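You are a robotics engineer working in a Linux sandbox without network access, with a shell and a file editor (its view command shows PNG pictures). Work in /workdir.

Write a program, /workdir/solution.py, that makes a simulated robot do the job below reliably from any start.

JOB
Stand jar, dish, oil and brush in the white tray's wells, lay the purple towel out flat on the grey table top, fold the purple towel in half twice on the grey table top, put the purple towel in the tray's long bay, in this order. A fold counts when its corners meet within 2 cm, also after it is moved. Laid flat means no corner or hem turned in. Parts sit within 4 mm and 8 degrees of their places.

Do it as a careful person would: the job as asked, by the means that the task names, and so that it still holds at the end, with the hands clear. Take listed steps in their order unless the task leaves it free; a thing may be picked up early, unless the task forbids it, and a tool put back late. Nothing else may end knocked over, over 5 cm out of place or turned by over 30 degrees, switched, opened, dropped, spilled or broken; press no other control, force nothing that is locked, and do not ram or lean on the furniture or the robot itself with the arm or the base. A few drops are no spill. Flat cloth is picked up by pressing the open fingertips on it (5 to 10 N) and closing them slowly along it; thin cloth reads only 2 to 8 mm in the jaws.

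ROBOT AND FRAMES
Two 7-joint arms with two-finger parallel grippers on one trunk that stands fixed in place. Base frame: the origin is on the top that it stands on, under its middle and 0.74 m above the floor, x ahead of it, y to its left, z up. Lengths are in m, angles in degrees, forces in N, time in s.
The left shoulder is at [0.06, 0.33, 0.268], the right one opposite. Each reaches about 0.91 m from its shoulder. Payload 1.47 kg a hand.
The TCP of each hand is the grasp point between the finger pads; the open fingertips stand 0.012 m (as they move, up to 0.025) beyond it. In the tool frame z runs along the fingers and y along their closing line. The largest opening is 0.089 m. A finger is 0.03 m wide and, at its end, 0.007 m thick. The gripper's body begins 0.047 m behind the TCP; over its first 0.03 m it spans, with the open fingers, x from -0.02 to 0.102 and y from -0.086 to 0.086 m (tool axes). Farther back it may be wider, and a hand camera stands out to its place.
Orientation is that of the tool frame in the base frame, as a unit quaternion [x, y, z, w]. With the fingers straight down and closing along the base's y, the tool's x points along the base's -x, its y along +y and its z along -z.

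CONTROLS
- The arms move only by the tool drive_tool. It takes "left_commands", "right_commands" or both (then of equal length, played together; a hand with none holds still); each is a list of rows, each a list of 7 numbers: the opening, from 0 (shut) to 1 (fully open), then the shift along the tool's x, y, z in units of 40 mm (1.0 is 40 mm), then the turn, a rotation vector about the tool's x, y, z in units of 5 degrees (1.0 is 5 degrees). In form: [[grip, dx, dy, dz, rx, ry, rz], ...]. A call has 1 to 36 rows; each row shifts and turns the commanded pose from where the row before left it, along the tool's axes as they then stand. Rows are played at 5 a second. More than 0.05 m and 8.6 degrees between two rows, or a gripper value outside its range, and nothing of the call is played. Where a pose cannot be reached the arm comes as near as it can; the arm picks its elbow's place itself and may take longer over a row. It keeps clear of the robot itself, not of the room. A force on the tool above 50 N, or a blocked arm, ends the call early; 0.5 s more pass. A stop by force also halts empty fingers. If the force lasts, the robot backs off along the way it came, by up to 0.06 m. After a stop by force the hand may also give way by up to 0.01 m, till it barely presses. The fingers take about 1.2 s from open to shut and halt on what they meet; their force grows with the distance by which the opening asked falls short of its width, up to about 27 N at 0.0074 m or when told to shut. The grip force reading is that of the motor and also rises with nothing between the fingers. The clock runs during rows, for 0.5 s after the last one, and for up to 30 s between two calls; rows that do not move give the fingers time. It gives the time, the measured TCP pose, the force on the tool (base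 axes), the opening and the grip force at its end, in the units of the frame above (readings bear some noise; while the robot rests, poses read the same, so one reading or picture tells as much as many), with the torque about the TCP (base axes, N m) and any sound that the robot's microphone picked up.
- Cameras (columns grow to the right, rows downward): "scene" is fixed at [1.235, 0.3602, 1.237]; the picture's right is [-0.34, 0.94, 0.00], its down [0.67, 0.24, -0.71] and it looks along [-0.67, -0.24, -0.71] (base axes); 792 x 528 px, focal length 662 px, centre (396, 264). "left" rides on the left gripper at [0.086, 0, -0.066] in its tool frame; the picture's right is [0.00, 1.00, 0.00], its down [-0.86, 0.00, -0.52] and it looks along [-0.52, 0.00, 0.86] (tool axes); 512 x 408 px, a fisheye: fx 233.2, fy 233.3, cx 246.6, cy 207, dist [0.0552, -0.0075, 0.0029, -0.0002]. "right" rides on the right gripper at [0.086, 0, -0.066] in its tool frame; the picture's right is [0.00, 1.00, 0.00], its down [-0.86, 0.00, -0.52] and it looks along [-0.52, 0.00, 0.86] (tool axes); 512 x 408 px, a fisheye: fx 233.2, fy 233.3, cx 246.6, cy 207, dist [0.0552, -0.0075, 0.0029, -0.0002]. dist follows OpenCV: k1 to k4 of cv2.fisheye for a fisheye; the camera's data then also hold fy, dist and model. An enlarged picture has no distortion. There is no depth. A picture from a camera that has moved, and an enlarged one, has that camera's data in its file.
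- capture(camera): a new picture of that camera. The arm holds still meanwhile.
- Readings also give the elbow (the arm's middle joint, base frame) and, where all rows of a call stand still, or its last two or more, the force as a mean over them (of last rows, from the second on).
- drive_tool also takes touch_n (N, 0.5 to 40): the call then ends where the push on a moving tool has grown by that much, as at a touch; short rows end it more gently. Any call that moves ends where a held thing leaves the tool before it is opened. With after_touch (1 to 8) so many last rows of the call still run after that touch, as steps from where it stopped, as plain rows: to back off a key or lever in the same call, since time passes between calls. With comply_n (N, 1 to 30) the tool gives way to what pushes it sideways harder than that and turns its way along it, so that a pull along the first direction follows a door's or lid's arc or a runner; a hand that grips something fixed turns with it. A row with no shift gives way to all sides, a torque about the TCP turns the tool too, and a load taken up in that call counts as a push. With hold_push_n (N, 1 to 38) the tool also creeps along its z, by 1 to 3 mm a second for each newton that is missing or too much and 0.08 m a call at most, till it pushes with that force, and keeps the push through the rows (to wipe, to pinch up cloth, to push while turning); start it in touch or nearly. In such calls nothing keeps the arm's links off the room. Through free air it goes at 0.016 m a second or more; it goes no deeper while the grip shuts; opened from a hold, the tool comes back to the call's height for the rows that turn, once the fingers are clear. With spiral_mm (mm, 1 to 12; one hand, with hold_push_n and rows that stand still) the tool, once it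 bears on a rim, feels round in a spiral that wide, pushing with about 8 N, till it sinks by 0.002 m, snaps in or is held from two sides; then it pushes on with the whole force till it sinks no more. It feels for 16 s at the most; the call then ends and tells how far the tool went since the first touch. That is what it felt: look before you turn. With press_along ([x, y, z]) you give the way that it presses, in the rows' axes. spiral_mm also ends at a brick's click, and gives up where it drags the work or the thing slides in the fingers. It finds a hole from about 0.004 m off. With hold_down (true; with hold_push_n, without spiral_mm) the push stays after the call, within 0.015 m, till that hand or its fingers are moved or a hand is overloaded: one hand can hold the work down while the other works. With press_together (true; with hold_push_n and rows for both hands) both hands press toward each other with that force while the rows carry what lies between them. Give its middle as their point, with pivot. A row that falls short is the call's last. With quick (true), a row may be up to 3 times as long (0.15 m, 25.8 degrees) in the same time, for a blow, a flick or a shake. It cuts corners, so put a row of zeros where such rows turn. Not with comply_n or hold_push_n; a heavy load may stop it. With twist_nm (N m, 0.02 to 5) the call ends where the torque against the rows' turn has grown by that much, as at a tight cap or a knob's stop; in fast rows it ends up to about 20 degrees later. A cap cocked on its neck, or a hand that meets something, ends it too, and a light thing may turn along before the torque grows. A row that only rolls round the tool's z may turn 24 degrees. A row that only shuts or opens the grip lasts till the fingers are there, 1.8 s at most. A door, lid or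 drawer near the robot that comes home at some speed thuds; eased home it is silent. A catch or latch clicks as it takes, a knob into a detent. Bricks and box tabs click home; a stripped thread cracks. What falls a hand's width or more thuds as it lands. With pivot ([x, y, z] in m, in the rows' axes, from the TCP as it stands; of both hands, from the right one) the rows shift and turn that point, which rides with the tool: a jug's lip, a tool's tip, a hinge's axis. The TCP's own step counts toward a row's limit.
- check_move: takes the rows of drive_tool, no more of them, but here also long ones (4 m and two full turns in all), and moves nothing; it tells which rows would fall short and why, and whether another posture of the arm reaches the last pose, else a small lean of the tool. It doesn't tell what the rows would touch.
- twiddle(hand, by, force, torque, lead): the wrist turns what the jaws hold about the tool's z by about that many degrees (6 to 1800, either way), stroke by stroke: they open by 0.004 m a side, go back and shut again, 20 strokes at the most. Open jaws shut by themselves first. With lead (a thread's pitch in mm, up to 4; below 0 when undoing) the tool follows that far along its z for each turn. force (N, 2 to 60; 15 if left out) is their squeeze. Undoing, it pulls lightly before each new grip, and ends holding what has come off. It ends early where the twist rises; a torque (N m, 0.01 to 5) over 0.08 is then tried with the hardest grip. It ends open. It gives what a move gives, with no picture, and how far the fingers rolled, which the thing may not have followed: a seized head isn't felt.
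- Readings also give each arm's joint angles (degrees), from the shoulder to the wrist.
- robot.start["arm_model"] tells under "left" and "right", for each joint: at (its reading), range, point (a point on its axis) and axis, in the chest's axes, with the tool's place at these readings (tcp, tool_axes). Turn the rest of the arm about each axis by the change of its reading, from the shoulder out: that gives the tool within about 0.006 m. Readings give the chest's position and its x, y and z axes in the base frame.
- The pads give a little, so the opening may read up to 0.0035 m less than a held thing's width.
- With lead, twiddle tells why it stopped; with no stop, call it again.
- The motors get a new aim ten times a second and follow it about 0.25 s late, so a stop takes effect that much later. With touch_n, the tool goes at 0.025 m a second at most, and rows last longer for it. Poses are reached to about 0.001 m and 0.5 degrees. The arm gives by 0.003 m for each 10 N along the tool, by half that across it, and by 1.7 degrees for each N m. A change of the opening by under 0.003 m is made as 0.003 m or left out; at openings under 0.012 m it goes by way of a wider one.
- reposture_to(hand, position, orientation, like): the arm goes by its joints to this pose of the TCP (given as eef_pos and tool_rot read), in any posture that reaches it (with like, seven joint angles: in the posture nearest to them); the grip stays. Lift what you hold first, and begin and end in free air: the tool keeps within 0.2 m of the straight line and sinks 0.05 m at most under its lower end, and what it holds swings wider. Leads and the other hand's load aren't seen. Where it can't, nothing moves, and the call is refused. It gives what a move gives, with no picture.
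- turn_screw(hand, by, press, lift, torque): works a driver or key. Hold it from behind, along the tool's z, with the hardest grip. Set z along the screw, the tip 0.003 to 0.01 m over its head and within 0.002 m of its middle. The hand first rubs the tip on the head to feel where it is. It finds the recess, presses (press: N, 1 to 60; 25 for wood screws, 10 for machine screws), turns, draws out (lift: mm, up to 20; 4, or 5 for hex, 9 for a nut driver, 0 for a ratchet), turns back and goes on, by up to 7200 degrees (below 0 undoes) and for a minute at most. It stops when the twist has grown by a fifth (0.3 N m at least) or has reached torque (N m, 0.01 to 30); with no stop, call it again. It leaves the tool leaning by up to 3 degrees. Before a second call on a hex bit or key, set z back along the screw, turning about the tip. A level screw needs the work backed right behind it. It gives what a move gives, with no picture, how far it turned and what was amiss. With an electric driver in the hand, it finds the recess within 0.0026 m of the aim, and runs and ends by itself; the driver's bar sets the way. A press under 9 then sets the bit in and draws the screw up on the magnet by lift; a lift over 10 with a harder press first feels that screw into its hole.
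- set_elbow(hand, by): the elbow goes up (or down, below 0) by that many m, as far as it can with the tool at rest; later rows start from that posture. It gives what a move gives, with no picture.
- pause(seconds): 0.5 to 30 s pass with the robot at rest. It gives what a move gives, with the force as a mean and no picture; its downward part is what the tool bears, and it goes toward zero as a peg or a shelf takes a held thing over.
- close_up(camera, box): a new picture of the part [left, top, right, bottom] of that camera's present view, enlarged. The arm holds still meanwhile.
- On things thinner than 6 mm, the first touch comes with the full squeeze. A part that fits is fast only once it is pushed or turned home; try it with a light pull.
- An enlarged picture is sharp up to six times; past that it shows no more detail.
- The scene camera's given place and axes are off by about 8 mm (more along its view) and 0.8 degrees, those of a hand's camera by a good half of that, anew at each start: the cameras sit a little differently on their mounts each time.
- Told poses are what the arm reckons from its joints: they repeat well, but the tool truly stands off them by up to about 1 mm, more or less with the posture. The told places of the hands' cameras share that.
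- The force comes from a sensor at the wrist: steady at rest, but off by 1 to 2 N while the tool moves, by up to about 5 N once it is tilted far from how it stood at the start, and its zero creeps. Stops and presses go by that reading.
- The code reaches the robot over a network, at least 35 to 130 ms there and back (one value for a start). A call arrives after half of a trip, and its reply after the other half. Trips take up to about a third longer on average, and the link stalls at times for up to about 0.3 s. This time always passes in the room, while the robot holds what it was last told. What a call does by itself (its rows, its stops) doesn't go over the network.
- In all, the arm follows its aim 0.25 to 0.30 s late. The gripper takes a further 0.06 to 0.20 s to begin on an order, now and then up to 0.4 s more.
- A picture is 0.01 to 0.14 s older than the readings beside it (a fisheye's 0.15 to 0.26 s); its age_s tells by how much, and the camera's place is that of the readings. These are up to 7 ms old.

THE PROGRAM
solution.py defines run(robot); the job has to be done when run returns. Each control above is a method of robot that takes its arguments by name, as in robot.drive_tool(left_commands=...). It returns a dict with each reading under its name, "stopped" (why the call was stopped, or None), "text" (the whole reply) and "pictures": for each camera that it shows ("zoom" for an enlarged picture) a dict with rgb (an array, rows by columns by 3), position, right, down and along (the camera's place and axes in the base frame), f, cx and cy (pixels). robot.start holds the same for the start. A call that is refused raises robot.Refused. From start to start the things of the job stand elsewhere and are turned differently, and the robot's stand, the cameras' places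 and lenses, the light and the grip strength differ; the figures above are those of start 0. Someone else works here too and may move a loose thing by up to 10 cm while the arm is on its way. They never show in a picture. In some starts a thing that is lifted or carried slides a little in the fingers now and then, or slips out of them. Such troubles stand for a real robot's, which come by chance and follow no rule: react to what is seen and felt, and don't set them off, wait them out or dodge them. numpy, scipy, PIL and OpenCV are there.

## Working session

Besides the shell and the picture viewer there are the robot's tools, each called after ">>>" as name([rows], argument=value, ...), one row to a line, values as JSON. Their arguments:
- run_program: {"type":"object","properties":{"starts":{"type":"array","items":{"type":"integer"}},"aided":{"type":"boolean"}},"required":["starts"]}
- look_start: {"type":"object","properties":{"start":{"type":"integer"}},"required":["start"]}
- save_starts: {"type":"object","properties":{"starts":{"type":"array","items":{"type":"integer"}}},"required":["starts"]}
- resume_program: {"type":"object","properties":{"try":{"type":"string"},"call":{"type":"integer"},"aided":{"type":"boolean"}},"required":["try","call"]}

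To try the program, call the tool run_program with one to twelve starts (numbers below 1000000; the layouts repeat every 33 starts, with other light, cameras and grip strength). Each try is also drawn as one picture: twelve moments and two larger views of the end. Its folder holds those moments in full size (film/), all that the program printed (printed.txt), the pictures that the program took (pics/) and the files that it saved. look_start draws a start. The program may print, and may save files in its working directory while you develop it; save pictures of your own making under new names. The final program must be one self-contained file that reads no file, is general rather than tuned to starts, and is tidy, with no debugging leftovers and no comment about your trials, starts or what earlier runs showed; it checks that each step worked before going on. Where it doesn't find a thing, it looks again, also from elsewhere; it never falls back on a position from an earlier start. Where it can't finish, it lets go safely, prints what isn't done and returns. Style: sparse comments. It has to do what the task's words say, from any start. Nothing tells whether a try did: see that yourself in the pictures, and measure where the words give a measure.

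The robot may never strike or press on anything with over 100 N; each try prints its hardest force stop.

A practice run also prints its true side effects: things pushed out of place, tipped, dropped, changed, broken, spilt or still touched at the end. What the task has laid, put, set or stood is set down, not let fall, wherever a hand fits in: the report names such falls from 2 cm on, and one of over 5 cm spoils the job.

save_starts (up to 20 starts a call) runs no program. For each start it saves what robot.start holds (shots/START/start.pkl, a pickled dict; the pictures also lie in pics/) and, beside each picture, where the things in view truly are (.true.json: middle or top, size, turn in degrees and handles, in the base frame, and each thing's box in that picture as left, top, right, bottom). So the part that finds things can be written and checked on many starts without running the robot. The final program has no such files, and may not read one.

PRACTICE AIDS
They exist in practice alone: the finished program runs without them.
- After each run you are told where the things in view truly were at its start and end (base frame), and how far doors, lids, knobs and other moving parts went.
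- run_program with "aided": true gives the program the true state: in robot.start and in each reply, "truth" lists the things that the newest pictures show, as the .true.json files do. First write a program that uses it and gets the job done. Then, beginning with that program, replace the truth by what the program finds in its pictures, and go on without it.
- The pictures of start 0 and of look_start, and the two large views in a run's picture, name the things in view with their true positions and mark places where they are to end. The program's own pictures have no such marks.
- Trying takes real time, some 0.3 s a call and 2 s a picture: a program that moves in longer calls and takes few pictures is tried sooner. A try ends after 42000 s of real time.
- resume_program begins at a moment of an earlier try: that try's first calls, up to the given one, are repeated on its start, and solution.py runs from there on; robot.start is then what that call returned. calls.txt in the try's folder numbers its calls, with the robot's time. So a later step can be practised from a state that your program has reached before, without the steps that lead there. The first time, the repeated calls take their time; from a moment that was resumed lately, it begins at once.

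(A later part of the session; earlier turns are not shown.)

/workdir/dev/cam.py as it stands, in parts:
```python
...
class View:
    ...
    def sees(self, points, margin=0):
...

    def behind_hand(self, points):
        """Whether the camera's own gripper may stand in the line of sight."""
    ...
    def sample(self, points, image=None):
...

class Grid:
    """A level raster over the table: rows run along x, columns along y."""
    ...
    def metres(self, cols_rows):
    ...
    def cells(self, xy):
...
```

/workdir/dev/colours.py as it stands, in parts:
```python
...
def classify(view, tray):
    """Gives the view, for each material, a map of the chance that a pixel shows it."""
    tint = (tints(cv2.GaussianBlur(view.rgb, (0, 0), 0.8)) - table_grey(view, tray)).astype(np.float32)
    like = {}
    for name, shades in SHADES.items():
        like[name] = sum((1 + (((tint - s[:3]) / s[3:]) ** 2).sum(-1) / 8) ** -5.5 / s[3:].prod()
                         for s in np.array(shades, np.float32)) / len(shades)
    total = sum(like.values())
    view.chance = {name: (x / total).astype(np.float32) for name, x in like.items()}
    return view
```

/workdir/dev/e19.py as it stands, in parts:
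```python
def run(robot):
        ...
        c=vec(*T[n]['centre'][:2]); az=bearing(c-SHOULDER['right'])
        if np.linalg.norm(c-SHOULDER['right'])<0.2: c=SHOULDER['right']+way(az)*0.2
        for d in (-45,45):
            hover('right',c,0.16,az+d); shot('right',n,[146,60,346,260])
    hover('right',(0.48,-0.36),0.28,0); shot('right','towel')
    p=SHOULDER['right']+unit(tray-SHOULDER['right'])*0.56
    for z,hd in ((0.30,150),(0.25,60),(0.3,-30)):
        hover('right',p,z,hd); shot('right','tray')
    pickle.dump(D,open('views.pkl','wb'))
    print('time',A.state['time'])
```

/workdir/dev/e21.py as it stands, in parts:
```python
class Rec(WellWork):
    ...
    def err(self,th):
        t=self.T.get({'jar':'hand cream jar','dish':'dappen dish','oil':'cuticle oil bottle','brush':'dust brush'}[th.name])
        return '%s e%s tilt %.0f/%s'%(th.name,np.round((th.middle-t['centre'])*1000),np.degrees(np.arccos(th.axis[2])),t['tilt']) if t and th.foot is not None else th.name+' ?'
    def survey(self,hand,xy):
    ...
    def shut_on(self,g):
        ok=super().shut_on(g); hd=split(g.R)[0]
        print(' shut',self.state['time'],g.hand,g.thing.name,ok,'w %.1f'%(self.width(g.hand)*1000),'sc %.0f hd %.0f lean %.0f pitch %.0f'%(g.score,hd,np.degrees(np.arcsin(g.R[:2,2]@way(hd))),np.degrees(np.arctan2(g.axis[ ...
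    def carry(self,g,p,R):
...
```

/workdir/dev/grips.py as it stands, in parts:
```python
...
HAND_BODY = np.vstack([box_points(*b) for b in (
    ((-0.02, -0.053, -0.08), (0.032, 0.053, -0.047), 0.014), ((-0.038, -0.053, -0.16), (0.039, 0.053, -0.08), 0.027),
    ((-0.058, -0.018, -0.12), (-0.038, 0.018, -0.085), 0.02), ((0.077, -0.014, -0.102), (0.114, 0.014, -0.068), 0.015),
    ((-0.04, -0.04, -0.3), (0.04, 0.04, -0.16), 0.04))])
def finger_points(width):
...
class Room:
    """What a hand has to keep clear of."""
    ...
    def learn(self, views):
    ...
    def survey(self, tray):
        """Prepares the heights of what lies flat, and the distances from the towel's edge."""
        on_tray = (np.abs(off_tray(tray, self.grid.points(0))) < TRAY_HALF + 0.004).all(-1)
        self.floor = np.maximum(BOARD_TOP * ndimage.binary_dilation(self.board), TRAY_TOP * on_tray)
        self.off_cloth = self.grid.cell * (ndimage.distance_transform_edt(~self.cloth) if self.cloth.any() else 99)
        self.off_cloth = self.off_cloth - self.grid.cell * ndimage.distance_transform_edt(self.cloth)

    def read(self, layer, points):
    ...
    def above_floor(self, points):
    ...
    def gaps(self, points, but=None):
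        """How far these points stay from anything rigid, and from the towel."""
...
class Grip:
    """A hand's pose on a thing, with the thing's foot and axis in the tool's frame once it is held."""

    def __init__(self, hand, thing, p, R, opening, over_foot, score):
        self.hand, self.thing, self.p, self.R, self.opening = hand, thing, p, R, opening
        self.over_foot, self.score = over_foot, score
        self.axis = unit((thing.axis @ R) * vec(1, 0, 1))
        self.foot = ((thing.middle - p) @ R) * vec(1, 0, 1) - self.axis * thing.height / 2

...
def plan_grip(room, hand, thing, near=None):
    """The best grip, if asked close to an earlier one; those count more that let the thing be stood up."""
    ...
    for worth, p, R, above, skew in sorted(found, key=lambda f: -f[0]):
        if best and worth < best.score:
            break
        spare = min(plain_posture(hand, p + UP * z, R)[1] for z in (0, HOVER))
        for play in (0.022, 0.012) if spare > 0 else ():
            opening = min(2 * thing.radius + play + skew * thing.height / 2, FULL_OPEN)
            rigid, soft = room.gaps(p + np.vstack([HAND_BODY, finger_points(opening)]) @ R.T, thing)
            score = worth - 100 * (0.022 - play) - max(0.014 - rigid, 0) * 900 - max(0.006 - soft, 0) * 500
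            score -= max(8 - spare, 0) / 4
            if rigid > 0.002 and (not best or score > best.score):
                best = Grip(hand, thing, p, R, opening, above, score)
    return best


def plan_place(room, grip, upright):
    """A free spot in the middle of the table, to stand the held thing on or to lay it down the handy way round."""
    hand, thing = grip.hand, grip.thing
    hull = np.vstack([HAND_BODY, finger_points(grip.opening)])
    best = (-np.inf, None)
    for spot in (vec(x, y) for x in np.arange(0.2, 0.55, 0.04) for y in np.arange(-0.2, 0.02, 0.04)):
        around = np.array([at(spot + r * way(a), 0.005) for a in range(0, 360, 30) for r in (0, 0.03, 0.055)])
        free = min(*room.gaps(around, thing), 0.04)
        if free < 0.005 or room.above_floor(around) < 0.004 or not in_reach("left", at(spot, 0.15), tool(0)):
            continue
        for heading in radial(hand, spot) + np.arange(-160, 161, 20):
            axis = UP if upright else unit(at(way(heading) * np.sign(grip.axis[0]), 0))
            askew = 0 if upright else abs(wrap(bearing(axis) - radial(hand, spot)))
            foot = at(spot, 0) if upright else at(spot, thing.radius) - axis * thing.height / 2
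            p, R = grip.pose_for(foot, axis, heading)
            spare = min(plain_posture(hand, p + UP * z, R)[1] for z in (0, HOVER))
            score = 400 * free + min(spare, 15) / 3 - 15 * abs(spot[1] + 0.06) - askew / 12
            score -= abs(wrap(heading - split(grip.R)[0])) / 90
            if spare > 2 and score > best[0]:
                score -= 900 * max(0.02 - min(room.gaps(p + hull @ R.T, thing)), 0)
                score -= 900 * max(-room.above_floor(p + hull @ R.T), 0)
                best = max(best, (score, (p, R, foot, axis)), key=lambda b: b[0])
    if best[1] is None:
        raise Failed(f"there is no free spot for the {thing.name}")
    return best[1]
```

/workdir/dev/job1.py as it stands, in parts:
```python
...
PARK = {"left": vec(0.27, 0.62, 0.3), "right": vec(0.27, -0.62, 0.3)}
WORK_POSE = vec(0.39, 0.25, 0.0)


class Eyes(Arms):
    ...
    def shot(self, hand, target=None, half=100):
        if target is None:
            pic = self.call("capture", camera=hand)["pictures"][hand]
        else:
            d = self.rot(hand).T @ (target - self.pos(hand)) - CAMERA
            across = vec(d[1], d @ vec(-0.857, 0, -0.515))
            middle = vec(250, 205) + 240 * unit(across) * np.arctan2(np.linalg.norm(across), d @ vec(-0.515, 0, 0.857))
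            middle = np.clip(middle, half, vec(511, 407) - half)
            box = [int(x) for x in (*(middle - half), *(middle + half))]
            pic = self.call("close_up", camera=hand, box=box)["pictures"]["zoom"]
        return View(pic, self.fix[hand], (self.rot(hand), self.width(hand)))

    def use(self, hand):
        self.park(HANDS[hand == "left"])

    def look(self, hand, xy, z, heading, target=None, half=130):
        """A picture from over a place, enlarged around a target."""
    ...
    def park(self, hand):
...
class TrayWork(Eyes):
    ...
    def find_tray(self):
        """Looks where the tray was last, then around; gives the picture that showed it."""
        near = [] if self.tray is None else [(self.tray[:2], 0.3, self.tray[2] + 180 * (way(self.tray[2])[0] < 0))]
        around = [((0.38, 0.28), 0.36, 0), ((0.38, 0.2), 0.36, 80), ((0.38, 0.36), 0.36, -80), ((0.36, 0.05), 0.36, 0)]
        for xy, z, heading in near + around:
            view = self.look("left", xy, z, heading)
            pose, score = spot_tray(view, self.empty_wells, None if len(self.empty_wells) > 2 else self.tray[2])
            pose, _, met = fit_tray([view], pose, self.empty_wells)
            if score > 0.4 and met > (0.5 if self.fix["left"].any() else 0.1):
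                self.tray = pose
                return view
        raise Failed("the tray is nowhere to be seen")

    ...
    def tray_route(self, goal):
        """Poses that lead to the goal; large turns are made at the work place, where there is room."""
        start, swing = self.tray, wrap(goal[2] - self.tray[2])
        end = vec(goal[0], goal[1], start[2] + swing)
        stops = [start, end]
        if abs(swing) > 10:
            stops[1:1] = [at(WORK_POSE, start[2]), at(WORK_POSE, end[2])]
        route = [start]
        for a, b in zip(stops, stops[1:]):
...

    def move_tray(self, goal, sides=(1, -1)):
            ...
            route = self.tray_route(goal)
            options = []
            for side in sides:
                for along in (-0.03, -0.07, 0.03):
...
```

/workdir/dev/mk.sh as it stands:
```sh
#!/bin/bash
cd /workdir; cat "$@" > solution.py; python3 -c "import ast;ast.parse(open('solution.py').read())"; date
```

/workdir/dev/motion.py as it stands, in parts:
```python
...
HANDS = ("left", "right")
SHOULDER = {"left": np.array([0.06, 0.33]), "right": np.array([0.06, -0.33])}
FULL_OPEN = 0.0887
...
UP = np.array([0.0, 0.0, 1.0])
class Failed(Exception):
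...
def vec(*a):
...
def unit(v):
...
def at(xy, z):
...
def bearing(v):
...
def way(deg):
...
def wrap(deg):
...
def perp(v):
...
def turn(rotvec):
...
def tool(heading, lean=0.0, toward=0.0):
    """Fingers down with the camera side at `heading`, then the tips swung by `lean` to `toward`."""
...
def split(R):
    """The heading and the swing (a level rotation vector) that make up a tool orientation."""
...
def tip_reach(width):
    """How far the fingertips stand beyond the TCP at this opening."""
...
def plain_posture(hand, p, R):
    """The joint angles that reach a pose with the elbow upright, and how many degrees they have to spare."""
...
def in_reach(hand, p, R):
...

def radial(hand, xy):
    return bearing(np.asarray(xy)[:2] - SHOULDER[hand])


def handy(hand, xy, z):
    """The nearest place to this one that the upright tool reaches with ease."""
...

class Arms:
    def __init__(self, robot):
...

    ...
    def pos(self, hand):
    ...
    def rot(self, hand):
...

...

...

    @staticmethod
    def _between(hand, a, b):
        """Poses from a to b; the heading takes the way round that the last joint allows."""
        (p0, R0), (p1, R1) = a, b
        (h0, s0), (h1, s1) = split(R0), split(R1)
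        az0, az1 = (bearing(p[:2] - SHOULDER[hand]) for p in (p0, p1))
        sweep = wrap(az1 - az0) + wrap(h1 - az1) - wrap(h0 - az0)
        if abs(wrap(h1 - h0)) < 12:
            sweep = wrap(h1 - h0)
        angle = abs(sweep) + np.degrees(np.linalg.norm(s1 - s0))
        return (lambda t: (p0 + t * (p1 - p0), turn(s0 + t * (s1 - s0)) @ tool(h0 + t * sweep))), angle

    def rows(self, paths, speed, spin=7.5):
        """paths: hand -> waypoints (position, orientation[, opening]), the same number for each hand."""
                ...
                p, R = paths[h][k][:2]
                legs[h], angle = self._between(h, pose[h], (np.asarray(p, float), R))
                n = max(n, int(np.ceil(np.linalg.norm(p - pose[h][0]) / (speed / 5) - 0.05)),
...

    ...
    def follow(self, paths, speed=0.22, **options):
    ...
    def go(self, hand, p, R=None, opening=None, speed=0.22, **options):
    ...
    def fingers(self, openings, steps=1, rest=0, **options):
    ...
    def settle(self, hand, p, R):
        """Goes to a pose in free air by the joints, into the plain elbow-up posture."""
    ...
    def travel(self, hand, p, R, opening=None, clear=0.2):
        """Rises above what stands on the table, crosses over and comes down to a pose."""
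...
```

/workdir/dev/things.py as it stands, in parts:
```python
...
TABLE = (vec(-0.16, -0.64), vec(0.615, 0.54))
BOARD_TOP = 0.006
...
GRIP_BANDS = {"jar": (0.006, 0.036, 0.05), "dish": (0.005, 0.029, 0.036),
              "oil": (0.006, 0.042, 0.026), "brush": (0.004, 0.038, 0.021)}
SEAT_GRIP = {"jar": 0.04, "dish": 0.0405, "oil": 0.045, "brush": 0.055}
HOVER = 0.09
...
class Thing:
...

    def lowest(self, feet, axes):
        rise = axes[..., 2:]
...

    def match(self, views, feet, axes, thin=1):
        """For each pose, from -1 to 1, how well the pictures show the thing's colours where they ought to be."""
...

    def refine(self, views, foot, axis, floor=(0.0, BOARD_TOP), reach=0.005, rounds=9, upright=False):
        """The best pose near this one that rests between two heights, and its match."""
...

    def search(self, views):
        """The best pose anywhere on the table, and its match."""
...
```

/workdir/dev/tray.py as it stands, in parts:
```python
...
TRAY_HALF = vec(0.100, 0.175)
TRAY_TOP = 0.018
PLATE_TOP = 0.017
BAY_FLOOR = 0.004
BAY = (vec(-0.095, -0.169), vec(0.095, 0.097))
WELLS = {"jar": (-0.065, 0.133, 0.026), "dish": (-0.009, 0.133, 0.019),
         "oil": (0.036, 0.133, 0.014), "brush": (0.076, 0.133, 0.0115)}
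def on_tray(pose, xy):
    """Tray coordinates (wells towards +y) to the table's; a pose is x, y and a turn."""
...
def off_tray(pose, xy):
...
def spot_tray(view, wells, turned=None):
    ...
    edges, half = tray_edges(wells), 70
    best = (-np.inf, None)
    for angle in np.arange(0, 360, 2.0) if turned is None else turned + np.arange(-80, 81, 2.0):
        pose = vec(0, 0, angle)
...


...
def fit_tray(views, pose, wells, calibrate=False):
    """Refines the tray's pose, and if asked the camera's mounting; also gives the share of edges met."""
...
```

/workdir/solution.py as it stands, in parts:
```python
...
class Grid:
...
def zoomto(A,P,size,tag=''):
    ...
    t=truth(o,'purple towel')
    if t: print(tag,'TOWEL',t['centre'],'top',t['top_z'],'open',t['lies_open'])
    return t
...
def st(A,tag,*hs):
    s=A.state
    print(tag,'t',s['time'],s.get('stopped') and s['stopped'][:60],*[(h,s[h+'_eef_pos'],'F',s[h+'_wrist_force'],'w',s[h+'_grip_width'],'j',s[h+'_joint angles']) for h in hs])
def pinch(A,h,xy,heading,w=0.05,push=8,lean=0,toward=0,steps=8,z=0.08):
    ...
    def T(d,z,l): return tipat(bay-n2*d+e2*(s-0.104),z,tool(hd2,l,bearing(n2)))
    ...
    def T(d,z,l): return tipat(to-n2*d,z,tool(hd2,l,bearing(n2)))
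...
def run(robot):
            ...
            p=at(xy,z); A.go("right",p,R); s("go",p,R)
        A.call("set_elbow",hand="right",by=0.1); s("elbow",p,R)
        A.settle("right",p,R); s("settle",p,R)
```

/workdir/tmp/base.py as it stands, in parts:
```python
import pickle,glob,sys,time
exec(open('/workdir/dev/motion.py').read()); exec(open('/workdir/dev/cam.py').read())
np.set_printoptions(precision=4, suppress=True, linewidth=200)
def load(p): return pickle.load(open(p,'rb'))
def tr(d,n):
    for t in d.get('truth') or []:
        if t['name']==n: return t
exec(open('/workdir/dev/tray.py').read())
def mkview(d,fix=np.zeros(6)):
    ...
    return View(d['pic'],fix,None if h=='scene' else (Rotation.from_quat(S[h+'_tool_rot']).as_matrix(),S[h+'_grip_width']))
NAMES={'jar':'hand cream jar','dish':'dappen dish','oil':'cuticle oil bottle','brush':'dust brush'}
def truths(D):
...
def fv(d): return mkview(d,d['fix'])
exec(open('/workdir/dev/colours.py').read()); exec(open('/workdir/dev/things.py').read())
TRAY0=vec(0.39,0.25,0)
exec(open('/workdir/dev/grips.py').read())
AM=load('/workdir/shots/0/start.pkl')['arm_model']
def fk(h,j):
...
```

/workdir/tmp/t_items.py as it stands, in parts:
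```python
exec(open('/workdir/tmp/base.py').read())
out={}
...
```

```bash
cd /workdir && for r in 005 006 007 008 009 010; do echo "== $r"; sed -n '/^def run/,$p' runs/${r}_start0/solution.py; cut -c1-230 runs/${r}_start0/printed.txt | sed "s/'j', \[[^]]*\]//g" | head -30; done
```

```text
== 005
def run(robot):
    A=Arms(robot)
    t=truth(robot.start,'purple towel')
    c=np.array(t['own_corners'][2])[:2]; m=np.array(t['centre'][:2])
    inw=way(135)
    A.go('left',vec(0.25,0.3,0.3),tool(0))
    pinch(A,'right',c+inw*0.018,135-180)
    zoomto(A,at(c,0.02),0.25)
    robot.capture(camera='right')
    A.follow({'right':[(at(c,0.25),tool(-45)),(vec(0.42,-0.15,0.52),tool(0))]},0.15); st(A,'up','right')
    zoomto(A,vec(0.42,-0.15,0.3),0.55)
    robot.capture(camera='right')
    for h in (60,120):
        A.go('right',vec(0.42,-0.15,0.52),tool(h))
        zoomto(A,vec(0.42,-0.15,0.3),0.55)
touch t 12.2 stopped in row 1 (right hand): the force on the tool changed ('right', [0.4682, -0.465, 0.0349], 'F', [0.1, -0.5, 2.3], 'w', 0.0352, )
closed t 20.7 None ('right', [0.4689, -0.4655, 0.0277], 'F', [0.6, 0.4, 6.7], 'w', 0.0, )
 TOWEL [0.48, -0.367, 0.021] own [[0.396, -0.297, 0.027], [0.607, -0.33, 0.004], [0.484, -0.482, 0.002], [0.478, -0.29, 0.007]] top 0.053 open 0.26
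up t 26.3 None ('right', [0.4207, -0.15, 0.5172], 'F', [0.0, 0.3, 0.0], 'w', 0.0, )
 TOWEL [0.48, -0.367, 0.021] own [[0.397, -0.297, 0.027], [0.607, -0.33, 0.004], [0.482, -0.485, 0.003], [0.478, -0.29, 0.007]] top 0.053 open 0.27
 TOWEL [0.48, -0.367, 0.021] own [[0.397, -0.297, 0.027], [0.607, -0.33, 0.004], [0.482, -0.485, 0.003], [0.478, -0.29, 0.007]] top 0.053 open 0.27
 TOWEL [0.48, -0.367, 0.021] own [[0.397, -0.297, 0.027], [0.607, -0.33, 0.004], [0.482, -0.485, 0.003], [0.478, -0.29, 0.007]] top 0.053 open 0.27
== 006
def run(robot):
    A=Arms(robot)
    t=truth(robot.start,'purple towel')
    c=np.array(t['own_corners'][2])[:2]
    A.follow({'left':[(vec(0.25,0.3,0.3),tool(0))],'right':[(at(c,0.15),tool(-90))]})
    inw=way(135)
    # one finger off the cloth, closing across the edge
    ok=pinch(A,'right',c+way(160)*0.022,160-180+0,w=0.05,push=8)
    robot.capture(camera='right')
    A.go('right',at(c+way(160)*0.022,0.07)); st(A,'lift','right')
    robot.capture(camera='right')
    zoomto(A,at(c,0.02),0.25)
    if A.width('right')<0.002: return
    A.follow({'right':[(at(c,0.25),tool(-20)),(vec(0.42,-0.15,0.52),tool(0))]},0.15); st(A,'up','right')
    zoomto(A,vec(0.42,-0.15,0.3),0.55)
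    robot.capture(camera='right')
    for h in (60,120):
        A.go('right',vec(0.42,-0.15,0.52),tool(h))
        zoomto(A,vec(0.42,-0.15,0.3),0.55)
touch t 10.1 stopped in row 1 (right hand): the force on the tool changed ('right', [0.4598, -0.4706, 0.0311], 'F', [0.6, -0.4, 2.2], 'w', 0.0503, )
closed t 14.4 None ('right', [0.4612, -0.4701, 0.0293], 'F', [0.9, 1.9, 8.7], 'w', 0.0071, )
lift t 15.4 None ('right', [0.4573, -0.4707, 0.0661], 'F', [0.2, 0.0, -0.1], 'w', 0.0041, )
 TOWEL [0.471, -0.377, 0.024] own [[0.383, -0.312, 0.026], [0.607, -0.331, 0.003], [0.477, -0.481, 0.037], [0.468, -0.305, 0.012]] top 0.058 open 0.26
up t 20.8 None ('right', [0.4187, -0.1486, 0.5195], 'F', [0.4, 0.0, -1.0], 'w', 0.0036, )
 TOWEL [0.392, -0.136, 0.273] own [[0.372, -0.06, 0.035], [0.39, -0.19, 0.105], [0.441, -0.147, 0.491], [0.437, -0.167, 0.29]] top 0.503 open 0.14
 TOWEL [0.413, -0.176, 0.274] own [[0.396, -0.237, 0.032], [0.462, -0.126, 0.109], [0.428, -0.131, 0.489], [0.41, -0.115, 0.296]] top 0.504 open 0.13
 TOWEL [0.433, -0.165, 0.274] own [[0.444, -0.216, 0.03], [0.442, -0.107, 0.11], [0.409, -0.132, 0.487], [0.397, -0.134, 0.295]] top 0.505 open 0.12
== 007
def run(robot):
    A=Arms(robot)
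    A.opening['right']=0
    A.follow({'right':[(vec(0.47,0.0,0.53),tool(60,30,40))]},0.15); st(A,'up','right')
    A.follow({'right':[(vec(0.47,-0.06,0.46),tool(60,20,40)),(vec(0.47,-0.25,0.25),tool(60,0,40)),(vec(0.47,-0.5,0.045),tool(60,20,90))]},0.2); st(A,'drag','right')
    t=zoomto(A,vec(0.47,-0.25,0.0),0.45)
    t=topview(A,'left',(0.47,-0.12),0.2,-45)
    c=np.array(t['own_corners'][0])[:2]
    print(c)
up t 29.2 None ('right', [0.4689, 0.0008, 0.5297], 'F', [0.0, -1.1, -0.9], 'w', 0.0027, )
drag t 33.9 None ('right', [0.4675, -0.4987, 0.0431], 'F', [0.3, -0.8, -0.4], 'w', 0.0027, )
 TOWEL [0.464, -0.299, 0.015] own [[0.457, -0.059, 0.003], [0.471, -0.211, 0.003], [0.487, -0.483, 0.018], [0.471, -0.349, 0.006]] top 0.037 open 0.4
TOP [0.464, -0.299, 0.015] own [[0.457, -0.059, 0.003], [0.471, -0.211, 0.003], [0.487, -0.483, 0.018], [0.471, -0.349, 0.006]] top 0.037 open 0.4
[ 0.457 -0.059]
== 008
def run(robot):
    A=Arms(robot)
    A.opening['right']=0
    o=robot.capture(camera='left'); t=truth(o,'purple towel')
    c=np.array(t['own_corners'][0]); e1,e2=corner0(outline0(o['pictures']['left']),c)
    if e1[0]>e2[0]: e1,e2=e2,e1
    hd=edgepinch(A,'left',c,e1,e2,-90)
    robot.capture(camera='left')
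    Rr=A.rot('right'); Rl=A.rot('left')
    A.follow({'left':[(vec(0.46,-0.05,0.12),Rl),(vec(0.48,0.0,0.3),Rl)],'right':[(vec(0.47,-0.47,0.12),Rr),(vec(0.48,-0.40,0.3),Rr)]},0.15); st(A,'up','left','right')
    zoomto(A,vec(0.47,-0.2,0.2),0.5)
    for k in range(3):
        A.go('right',A.pos('right')+vec(0,-0.015,0),speed=0.05); st(A,'stretch','left','right')
    zoomto(A,vec(0.47,-0.2,0.2),0.5)
edgepinch [ 0.457 -0.059  0.003] [-0.3939 -0.9191] [ 0.9191 -0.3939] -113.19859051364826
touch t 42.5 stopped in row 1 (left hand): the force on the tool changed  ('left', [0.4565, -0.0824, 0.0266], 'F', [0.7, -0.1, 1.5], 'w', 0.0508, )
closed t 51.5 None ('left', [0.4584, -0.0836, 0.028], 'F', [2.0, 0.3, 8.2], 'w', 0.0068, )
up t 54.6 None ('left', [0.4797, -0.0008, 0.296], 'F', [0.2, -0.1, -0.2], 'w', 0.0065, ) ('right', [0.4797, -0.3995, 0.2995], 'F', [0.4, -0.4, -1.4], 'w', 0.0027, 'j', [-48.2, -6.7
 TOWEL [0.463, -0.214, 0.191] own [[0.486, 0.019, 0.271], [0.476, -0.093, 0.054], [0.499, -0.383, 0.276], [0.468, -0.324, 0.078]] top 0.286 open 0.27
stretch t 55.8 None ('left', [0.4798, -0.0009, 0.2956], 'F', [0.2, -0.1, -0.2], 'w', 0.0065, ) ('right', [0.4795, -0.4154, 0.2998], 'F', [-0.2, -0.5, -1.1], 'w', 0.0027, 'j', [-48.
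stretch t 57.0 None ('left', [0.4798, -0.0009, 0.2956], 'F', [0.1, -0.2, -0.2], 'w', 0.0065, ) ('right', [0.4796, -0.4301, 0.3], 'F', [0.3, -0.4, -1.1], 'w', 0.0027, 'j', [-49.4, -
stretch t 58.0 None ('left', [0.4797, -0.001, 0.2956], 'F', [0.2, -0.6, -0.3], 'w', 0.0065, ) ('right', [0.48, -0.4449, 0.3005], 'F', [-0.2, -0.2, -1.3], 'w', 0.0027, 'j', [-49.9, 
 TOWEL [0.468, -0.238, 0.214] own [[0.486, 0.019, 0.271], [0.495, -0.125, 0.073], [0.499, -0.428, 0.275], [0.467, -0.338, 0.094]] top 0.286 open 0.21
== 009
def run(robot):
    A=Arms(robot)
    A.opening['right']=0;A.opening['left']=0
    Rr=A.rot('right'); Rl=A.rot('left')
    lay2(A,0.0,-0.445,Rl,Rr,0.21,0.60,0.37)
    letgo(A,['left'])
    t=topview(A,'left',(0.47,-0.12),0.22,-45)
    zoomto(A,vec(0.47,-0.2,0.0),0.45)
    o=robot.capture(camera='left')
    c=np.array(t['own_corners'][1]); e1,e2=corner0(outline0(o['pictures']['left']),c)
    if e1[1]>e2[1]: e1,e2=e2,e1
    hd=edgepinch(A,'left',c,e1,e2,-90)
    robot.capture(camera='left')
    r=bearing(-e1)
    Rl2=tool(hd+90-r); Rr2=turn(np.radians(90-r)*UP)@Rr
    A.follow({'left':[(A.pos('left')+vec(-0.01,-0.01,0.06),A.rot('left')),(vec(0.5,0.0,0.32),Rl2)],'right':[(A.pos('right')+vec(0.01,0.01,0.06),Rr),(vec(0.5,-0.355,0.32),Rr2)]},0.15); st(A,'up','left','right')
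    zoomto(A,vec(0.47,-0.2,0.2),0.5)
    lay2(A,0.0,-0.355,Rl2,Rr2,0.25,0.61,0.36)
    zoomto(A,vec(0.47,-0.2,0.0),0.45)
    letgo(A,HANDS)
    A.go('right',vec(0.3,-0.5,0.25),tool(0))
    t=topview(A,'left',(0.47,-0.12),0.22,-45)
    zoomto(A,vec(0.47,-0.2,0.0),0.45)
laid t 62.3 None ('left', [0.3704, 0.0006, 0.0334], 'F', [0.6, -0.2, -0.1], 'w', 0.0065, ) ('right', [0.3721, -0.4467, 0.0377], 'F', [3.0, 0.4, 8.8], 'w', 0.0027, 'j', [-54.2, 4.2,
TOP [0.408, -0.243, 0.006] own [[0.354, 0.02, 0.003], [0.564, -0.137, 0.017], [0.391, -0.433, 0.015], [0.511, -0.335, 0.01]] top 0.018 open 0.61
 TOWEL [0.408, -0.243, 0.006] own [[0.354, 0.02, 0.003], [0.564, -0.137, 0.017], [0.391, -0.433, 0.015], [0.511, -0.335, 0.01]] top 0.018 open 0.61
edgepinch [ 0.564 -0.137  0.017] [-0.4573 -0.8893] [-0.8893  0.4573] -117.21611155730749
touch t 74.4 stopped in row 1 (left hand): the force on the tool changed  ('left', [0.5474, -0.1529, 0.0268], 'F', [-0.1, 0.5, 1.9], 'w', 0.0496, )
closed t 83.5 None ('left', [0.5468, -0.1541, 0.0282], 'F', [-0.5, -0.3, 7.3], 'w', 0.0065, )
up t 86.9 None ('left', [0.499, 0.0005, 0.3147], 'F', [0.6, -1.6, -0.3], 'w', 0.0065, ) ('right', [0.5013, -0.3546, 0.319], 'F', [0.3, 0.9, -1.6], 'w', 0.0027, 'j', [-41.8, 2.8, 30.
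 TOWEL [0.485, -0.187, 0.193] own [[0.479, 0.022, 0.047], [0.5, 0.012, 0.314], [0.512, -0.333, 0.295], [0.486, -0.396, 0.081]] top 0.314 open 0.2
laid t 91.2 None ('left', [0.361, 0.0002, 0.0345], 'F', [0.3, -2.3, 0.3], 'w', 0.0065, ) ('right', [0.3626, -0.357, 0.0373], 'F', [3.0, 2.1, 8.2], 'w', 0.0027, 'j', [-45.6, 1.2, 32
 TOWEL [0.443, -0.194, 0.006] own [[0.602, 0.004, 0.004], [0.361, 0.012, 0.034], [0.373, -0.336, 0.015], [0.535, -0.41, 0.01]] top 0.034 open 0.81
TOP [0.439, -0.195, 0.005] own [[0.601, 0.004, 0.004], [0.323, 0.023, 0.003], [0.398, -0.37, 0.016], [0.536, -0.41, 0.01]] top 0.034 open 0.89
 TOWEL [0.439, -0.195, 0.005] own [[0.601, 0.004, 0.004], [0.323, 0.023, 0.003], [0.398, -0.37, 0.016], [0.536, -0.41, 0.01]] top 0.034 open 0.89
== 010
def run(robot):
    A=Arms(robot)
    o=robot.capture(camera='left'); t=truth(o,'purple towel')
    C=np.array(t['own_corners'])[:,:2]
    e=unit(C[3]-C[0]); n=perp(e); n=n if n[0]<0 else -n
    sp={'left':(C[0]+0.022*e+n*(0.022-0.018),tool(bearing(e)),0.036),'right':(C[3]-0.022*e+n*(0.033-0.025),tool(bearing(-e)),0.05)}
    A.go('right',vec(0.5,-0.4,0.15),tool(90))
    pinch2(A,sp)
    for h in HANDS: jaws(A,h)
    Rl,Rr=tool(-90),tool(90)
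    A.follow({'left':[(A.pos('left')+vec(-0.02,0,0.06),A.rot('left')),(vec(0.40,0.0,0.33),Rl)],'right':[(A.pos('right')+vec(-0.02,0,0.06),A.rot('right')),(vec(0.40,-0.37,0.33),Rr)]},0.15); st(A,'up','left','right')
    for h in HANDS: jaws(A,h)
    zoomto(A,vec(0.40,-0.2,0.2),0.5)
    pts=[(0.30,0.32),(0.34,0.275),(0.56,0.05),(0.585,0.034)]
    A.follow({'left':[(vec(x,0,z),Rl) for x,z in pts],'right':[(vec(x,-0.37,z),Rr) for x,z in pts]},0.15); st(A,'laid','left','right')
    zoomto(A,vec(0.47,-0.2,0.0),0.45)
    letgo(A,HANDS)
    A.go('right',vec(0.3,-0.5,0.25),tool(0))
    t=topview(A,'left',(0.47,-0.12),0.22,-45)
    zoomto(A,vec(0.47,-0.2,0.0),0.45)
down t 108.9 None ('left', [0.5924, -0.0174, 0.03], 'F', [-0.2, 0.2, -0.2], 'w', 0.0376, ) ('right', [0.5311, -0.3879, 0.0317], 'F', [0.2, -0.3, -0.2], 'w', 0.0488, 'j', [-42.5, 24.6
closed t 118.2 None ('left', [0.5955, -0.0179, 0.0288], 'F', [1.5, 1.8, 8.0], 'w', 0.0068, ) ('right', [0.5328, -0.3876, 0.0281], 'F', [0.5, -0.2, 7.1], 'w', 0.0071, 'j', [-42.0, 25.
up t 121.7 None ('left', [0.3978, -0.0009, 0.3236], 'F', [0.6, -0.6, -0.1], 'w', 0.0015, ) ('right', [0.3982, -0.3696, 0.3258], 'F', [0.4, -0.1, -0.7], 'w', 0.0027, 'j', [-45.9, -31
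 TOWEL [0.397, -0.2, 0.158] own [[0.402, 0.02, 0.293], [0.389, 0.001, 0.019], [0.384, -0.411, 0.043], [0.398, -0.386, 0.32]] top 0.32 open 0.13
laid t 126.7 stopped in row 18 (left hand): the held thing left the tool; ('left', [0.5853, -0.0002, 0.0337], 'F', [0.4, -0.1, 0.1], 'w', 0.0, ) ('right', [0.5856, -0.3692, 0.033
 TOWEL [0.448, -0.198, 0.004] own [[0.581, 0.022, 0.004], [0.307, 0.005, 0.003], [0.328, -0.413, 0.007], [0.586, -0.386, 0.028]] top 0.028 open 1.0
TOP [0.448, -0.198, 0.003] own [[0.581, 0.022, 0.004], [0.307, 0.005, 0.003], [0.328, -0.412, 0.007], [0.602, -0.388, 0.013]] top 0.013 open 1.0
 TOWEL [0.448, -0.198, 0.003] own [[0.581, 0.022, 0.004], [0.307, 0.005, 0.003], [0.328, -0.412, 0.007], [0.602, -0.388, 0.013]] top 0.013 open 1.0
```

View /workdir/runs/009_start0/film.png

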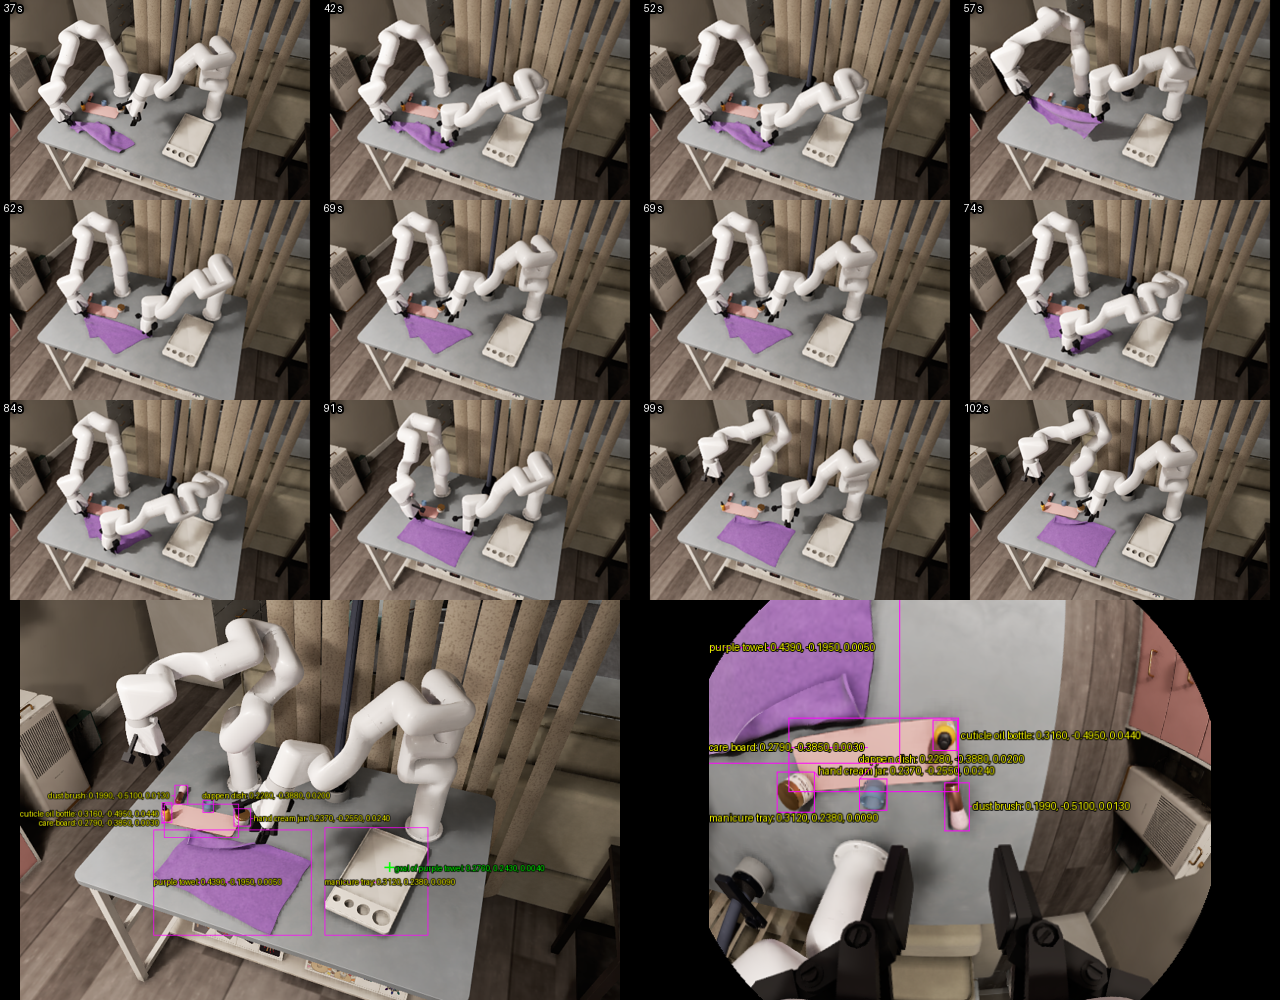

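```bash
cd /workdir && python3 - <<'E'
def sub(f,*pairs):
    s=open(f).read()
    for a,b in pairs:
        assert a in s,(f,a)
        s=s.replace(a,b)
    open(f,'w').write(s)
sub('dev/motion.py',
('''    @staticmethod
    def _between(hand, a, b):
        """Poses from a to b; the heading takes the way round that the last joint allows."""
        (p0, R0), (p1, R1) = a, b
        (h0, s0), (h1, s1) = split(R0), split(R1)
        az0, az1 = (bearing(p[:2] - SHOULDER[hand]) for p in (p0, p1))
        sweep = wrap(az1 - az0) + wrap(h1 - az1) - wrap(h0 - az0)
        if abs(wrap(h1 - h0)) < 12:
            sweep = wrap(h1 - h0)
        angle = abs(sweep) + np.degrees(np.linalg.norm(s1 - s0))
        return (lambda t: (p0 + t * (p1 - p0), turn(s0 + t * (s1 - s0)) @ tool(h0 + t * sweep))), angle

''',''),
('self._between(','between('),
('''class Arms:''','''def between(hand, a, b):
    """Poses on the line from a to b, and their whole turn; it takes the way round that the last joint allows."""
    (p0, R0), (p1, R1) = a, b
    (h0, s0), (h1, s1) = split(R0), split(R1)
    az0, az1 = radial(hand, p0), radial(hand, p1)
    sweep = wrap(h1 - h0) if abs(wrap(h1 - h0)) < 20 else wrap(az1 - az0) + wrap(h1 - az1) - wrap(h0 - az0)
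    angle = abs(sweep) + np.degrees(np.linalg.norm(s1 - s0))
    return (lambda t: (p0 + t * (p1 - p0), turn(s0 + t * (s1 - s0)) @ tool(h0 + t * sweep))), angle


def arc(hand, a, b, bulge=0.0):
    """Poses from a to b that go round the shoulder rather than past it."""
    line = between(hand, a, b)[0]
    r0, r1 = (np.linalg.norm(p[:2] - SHOULDER[hand]) for p, _ in (a, b))
    az0, az1 = radial(hand, a[0]), radial(hand, b[0])
    poses = []
    for t in np.linspace(0, 1, 13)[1:]:
        p, R = line(t)
        r = r0 + t * (r1 - r0) + bulge * np.sin(np.pi * t ** 0.7)
        poses.append((at(SHOULDER[hand] + r * way(az0 + t * wrap(az1 - az0)), p[2]), R))
    return poses


def best_arc(hand, a, b):
    """The arc that suits the arm best, and the degrees that it has to spare."""
    arcs = [arc(hand, a, b, bulge) for bulge in (0, 0.05, 0.1, 0.16)]
    spares = [min(6, *(plain_posture(hand, p + UP * 0.08, R)[1] for p, R in poses)) for poses in arcs]
    return arcs[int(np.argmax(spares))], max(spares)


class Arms:'''))
sub('dev/colours.py',('''    total = sum(like.values())
''','''    total = sum(like.values())
    view.purple = np.minimum(tint[..., 0] / 0.36, tint[..., 1] / 0.48)
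'''))
sub('dev/grips.py',
('''        on_tray = (np.abs(off_tray(tray, self.grid.points(0))) < TRAY_HALF + 0.004).all(-1)
        self.floor = np.maximum(BOARD_TOP * ndimage.binary_dilation(self.board), TRAY_TOP * on_tray)
''','''        spots = off_tray(tray, self.grid.points(0))
        self.floor = BOARD_TOP * ndimage.binary_dilation(self.board)
        self.floor[(np.abs(spots) < TRAY_HALF + 0.004).all(-1)] = TRAY_TOP
        self.floor[((spots > BAY[0] + 0.004) & (spots < BAY[1] - 0.004)).all(-1)] = BAY_FLOOR
'''),
('score -= max(8 - spare, 0) / 4','score -= max(10 - spare, 0) * 0.8'),
('''            if spare > 2 and score > best[0]:
                score -= 900 * max(0.02 - min(room.gaps(p + hull @ R.T, thing)), 0)
                score -= 900 * max(-room.above_floor(p + hull @ R.T), 0)
                best = max(best, (score, (p, R, foot, axis)), key=lambda b: b[0])
    if best[1] is None:
        raise Failed(f"there is no free spot for the {thing.name}")
    return best[1]
''','''            if spare > 3:
                options.append((score, p, R, foot, axis))
    best = (-np.inf, None)
    for score, p, R, foot, axis in sorted(options, key=lambda o: -o[0])[:150]:
        score -= 900 * max(0.02 - min(room.gaps(p + hull @ R.T, thing)), -room.above_floor(p + hull @ R.T), 0)
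        if score > best[0] and best_arc(hand, (grip.p, grip.R), (p, R))[1] > 0:
            best = (score, (p, R, foot, axis))
    if best[1] is None:
        raise Failed(f"there is no free spot for the {thing.name}")
    return best[1]
'''),
('''    best = (-np.inf, None)
    for spot in''','''    options = []
    for spot in'''),
('np.arange(0.2, 0.55, 0.04) for y in np.arange(-0.2, 0.02, 0.04)','np.arange(0.24, 0.53, 0.04) for y in np.arange(-0.18, 0.11, 0.04)'),
('15 * abs(spot[1] + 0.06)','12 * np.linalg.norm(spot - (0.42, -0.04))'))
sub('dev/job1.py',
('''WORK_POSE = vec(0.39, 0.25, 0.0)
''','''TRAY_ASIDE = vec(0.41, 0.42, -90.0)
TURNING_PLACE = vec(0.41, 0.3)
'''),
('at(WORK_POSE, start[2]), at(WORK_POSE, end[2])','at(TURNING_PLACE, start[2]), at(TURNING_PLACE, end[2])'),
('large turns are made at the work place, where there is room','large turns are made where there is room'),
('''        self.park(HANDS[hand == "left"])
''','''        """Gets the other hand out of the way, unless it holds something."""
        if self.opening[other_hand(hand)] > 0:
            self.park(other_hand(hand))
'''),
('self.tray[2] + 180 * (way(self.tray[2])[0] < 0))]','wrap(2 * self.tray[2]) / 2)]'))
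sub('dev/motion.py',('''def radial(''','''def other_hand(hand):
    return HANDS[hand == "left"]


def nearer_hand(xy):
    return "left" if xy[1] > 0.05 else "right"


def radial('''))
sub('dev/things.py',
('floor=(0.0, BOARD_TOP), reach','floor=(0.0, TRAY_TOP), reach'),
('''    def lowest(self''','''    def shown(self, view):
        """The share of the thing that is in a picture's open view."""
        return np.mean(view.sees(self.points(), 1) & ~view.behind_hand(self.points()))

    def lowest(self'''))
E
cat > dev/job2.py <<'E'


SEARCH_ROUND = [("right", vec(0.26, -0.38)), ("right", vec(0.5, -0.36)), ("right", vec(0.3, -0.06)),
                ("left", vec(0.52, 0.05)), ("left", vec(0.28, 0.3)), ("left", vec(0.52, 0.38)),
                ("right", vec(0.05, -0.56)), ("left", vec(0.08, 0.03))]
WELL_DEPTH = 0.013
SEEN = 0.1


class WellWork(TrayWork):
    def __init__(self, robot):
        super().__init__(robot)
        self.room = Room()

    def loose(self):
        return [self.room.things[name] for name in self.empty_wells]

    def survey(self, hand, xy):
        """Looks at a part of the table from three sides and notes the loose things there."""
        r = max(np.linalg.norm(xy[:2] - SHOULDER[hand]), 0.29)
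        views = []
        for swing in (6.6 / r, 0, -6.6 / r):
            out = radial(hand, xy) + swing
            view = self.look(hand, SHOULDER[hand] + r * way(out), 0.25, out, at(xy, 0.02), 140)
            views.append(classify(view, self.tray))
        self.room.learn(views)
        for thing in self.loose():
            foot, axis, fit = thing.search(views)
            if fit > SEEN and np.linalg.norm(foot[:2] - xy[:2]) < 0.2:
                thing.foot, thing.axis, thing.views = foot, axis, views

    def find(self, thing):
        near = [] if thing.foot is None else [(nearer_hand(thing.foot), thing.middle)]
        thing.views = []
        for hand, xy in near + SEARCH_ROUND:
            self.survey(hand, xy)
            if thing.views:
                return
        raise Failed(f"the {thing.name} is nowhere to be seen")

    def still_there(self, hand, thing):
        """Looks at a thing from where the hand is; sharpens its pose, or forgets it if it is not there."""
        view = classify(self.shot(hand, thing.middle, 110), self.tray)
        if thing.shown(view) < 0.8:
            return True
        rest = thing.lowest(thing.foot, thing.axis)
        foot, axis, _ = thing.refine(thing.views[:3] + [view], thing.foot, thing.axis, (rest, rest), 0.003,
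                                     upright=thing.axis[2] == 1)
        if thing.match([view], foot[None], axis[None])[0] < SEEN - 0.2:
            thing.views = []
            return False
        thing.foot, thing.axis, thing.views = foot, axis, thing.views[:3] + [view]
        return True

    def approach(self, grip):
        self.use(grip.hand)
        self.travel(grip.hand, grip.p + UP * HOVER, grip.R, max(grip.opening, 0.07), clear=grip.p[2] + HOVER + 0.04)
        return self.still_there(grip.hand, grip.thing)

    def shut_on(self, grip):
        """Comes down from above and closes; tells whether the fingers have the thing."""
        hand, thing = grip.hand, grip.thing
        self.go(hand, at(grip.p, self.pos(hand)[2]), grip.R, grip.opening)
        if self.pos(hand)[2] > grip.p[2] + 0.003 and self.go(hand, grip.p, grip.R, touch_n=3):
            if self.pos(hand)[2] > grip.p[2] + 0.005:
                return False
            self.go(hand, self.pos(hand) + UP * 0.002)
        width = GRIP_BANDS[thing.name][2]
        self.fingers({hand: width - 0.002}, steps=4)
        self.fingers({hand: 0}, rest=1)
        return width - 0.005 < self.width(hand) < 2 * thing.radius + 0.004

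    def let_go(self, hand, opening, rise=HOVER):
        self.opening[hand] = self.width(hand)
        self.fingers({hand: max(opening, self.width(hand))}, steps=3, rest=1)
        if rise:
            self.go(hand, self.pos(hand) + UP * rise, speed=0.12)

    def give_up_grip(self, grip):
        self.let_go(grip.hand, grip.opening)
        grip.thing.views = []

    def carry(self, grip, p, R):
        """Lifts the held thing just clear of what is in the way and brings it over a pose; False if it is lost."""
        hand, thing, start = grip.hand, grip.thing, self.pos(grip.hand)
        load = np.vstack([HAND_BODY, finger_points(grip.opening), (thing.points() - grip.p) @ grip.R])
        poses = best_arc(hand, (start, grip.R), (p, R))[0]
        for lift in (0.035, 0.06, 0.085, 0.11):
            swept = np.vstack([q + UP * lift + load @ S.T for q, S in poses])
            if min(*self.room.gaps(swept, thing), self.room.above_floor(swept)) > 0.014:
                break
        stopped = self.go(hand, start + UP * lift, speed=0.1)
        stopped = stopped or self.follow({hand: [(q + UP * lift, S) for q, S in poses]}, 0.2)
        if self.width(hand) < GRIP_BANDS[thing.name][2] - 0.005:
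            thing.foot = at(self.pos(hand), 0)
            return False
        if stopped:
            self.settle(hand, p + UP * 0.14, R)
        return True

    def fetch(self, grip):
        """Brings a thing to the middle of the table: stood up, or else laid so that it can be stood up."""
        hand, thing = grip.hand, grip.thing
        if not self.approach(grip):
            return
        grip = plan_grip(self.room, hand, thing, near=grip) or grip
        p, R, foot, axis = plan_place(self.room, grip, grip.over_foot > 0.003)
        if not (self.shut_on(grip) and self.carry(grip, p, R)):
            return self.give_up_grip(grip)
        self.go(hand, p + UP * 0.03, R, speed=0.12)
        if not self.go(hand, p + UP * 0.008, R, touch_n=2):
            self.go(hand, p - UP * 0.008, R, speed=0.012, touch_n=2)
        self.let_go(hand, grip.opening)
        thing.foot, thing.axis, thing.views, thing.staged = foot, axis, [], axis[2] == 1

    def measure_wells(self):
        """Two close looks from opposite sides, so that the camera's own error cancels."""
        for _ in range(3):
            row = on_tray(self.tray, (0, WELLS["jar"][1]))
            views = [self.look("left", row, 0.15, side, at(row, PLATE_TOP), 130) for side in (90, -90)]
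            pose, _, met = fit_tray(views, self.tray, self.empty_wells)
            if met > 0.25:
                self.tray = pose
                return
            self.move_tray(TRAY_ASIDE)
        raise Failed("the wells are not where the tray's outline puts them")

    def seat(self, thing):
        """Takes a standing thing from above, centres it by two grips crosswise and lowers it into its well."""
        hand, height = "left", SEAT_GRIP[thing.name]
        self.measure_wells()
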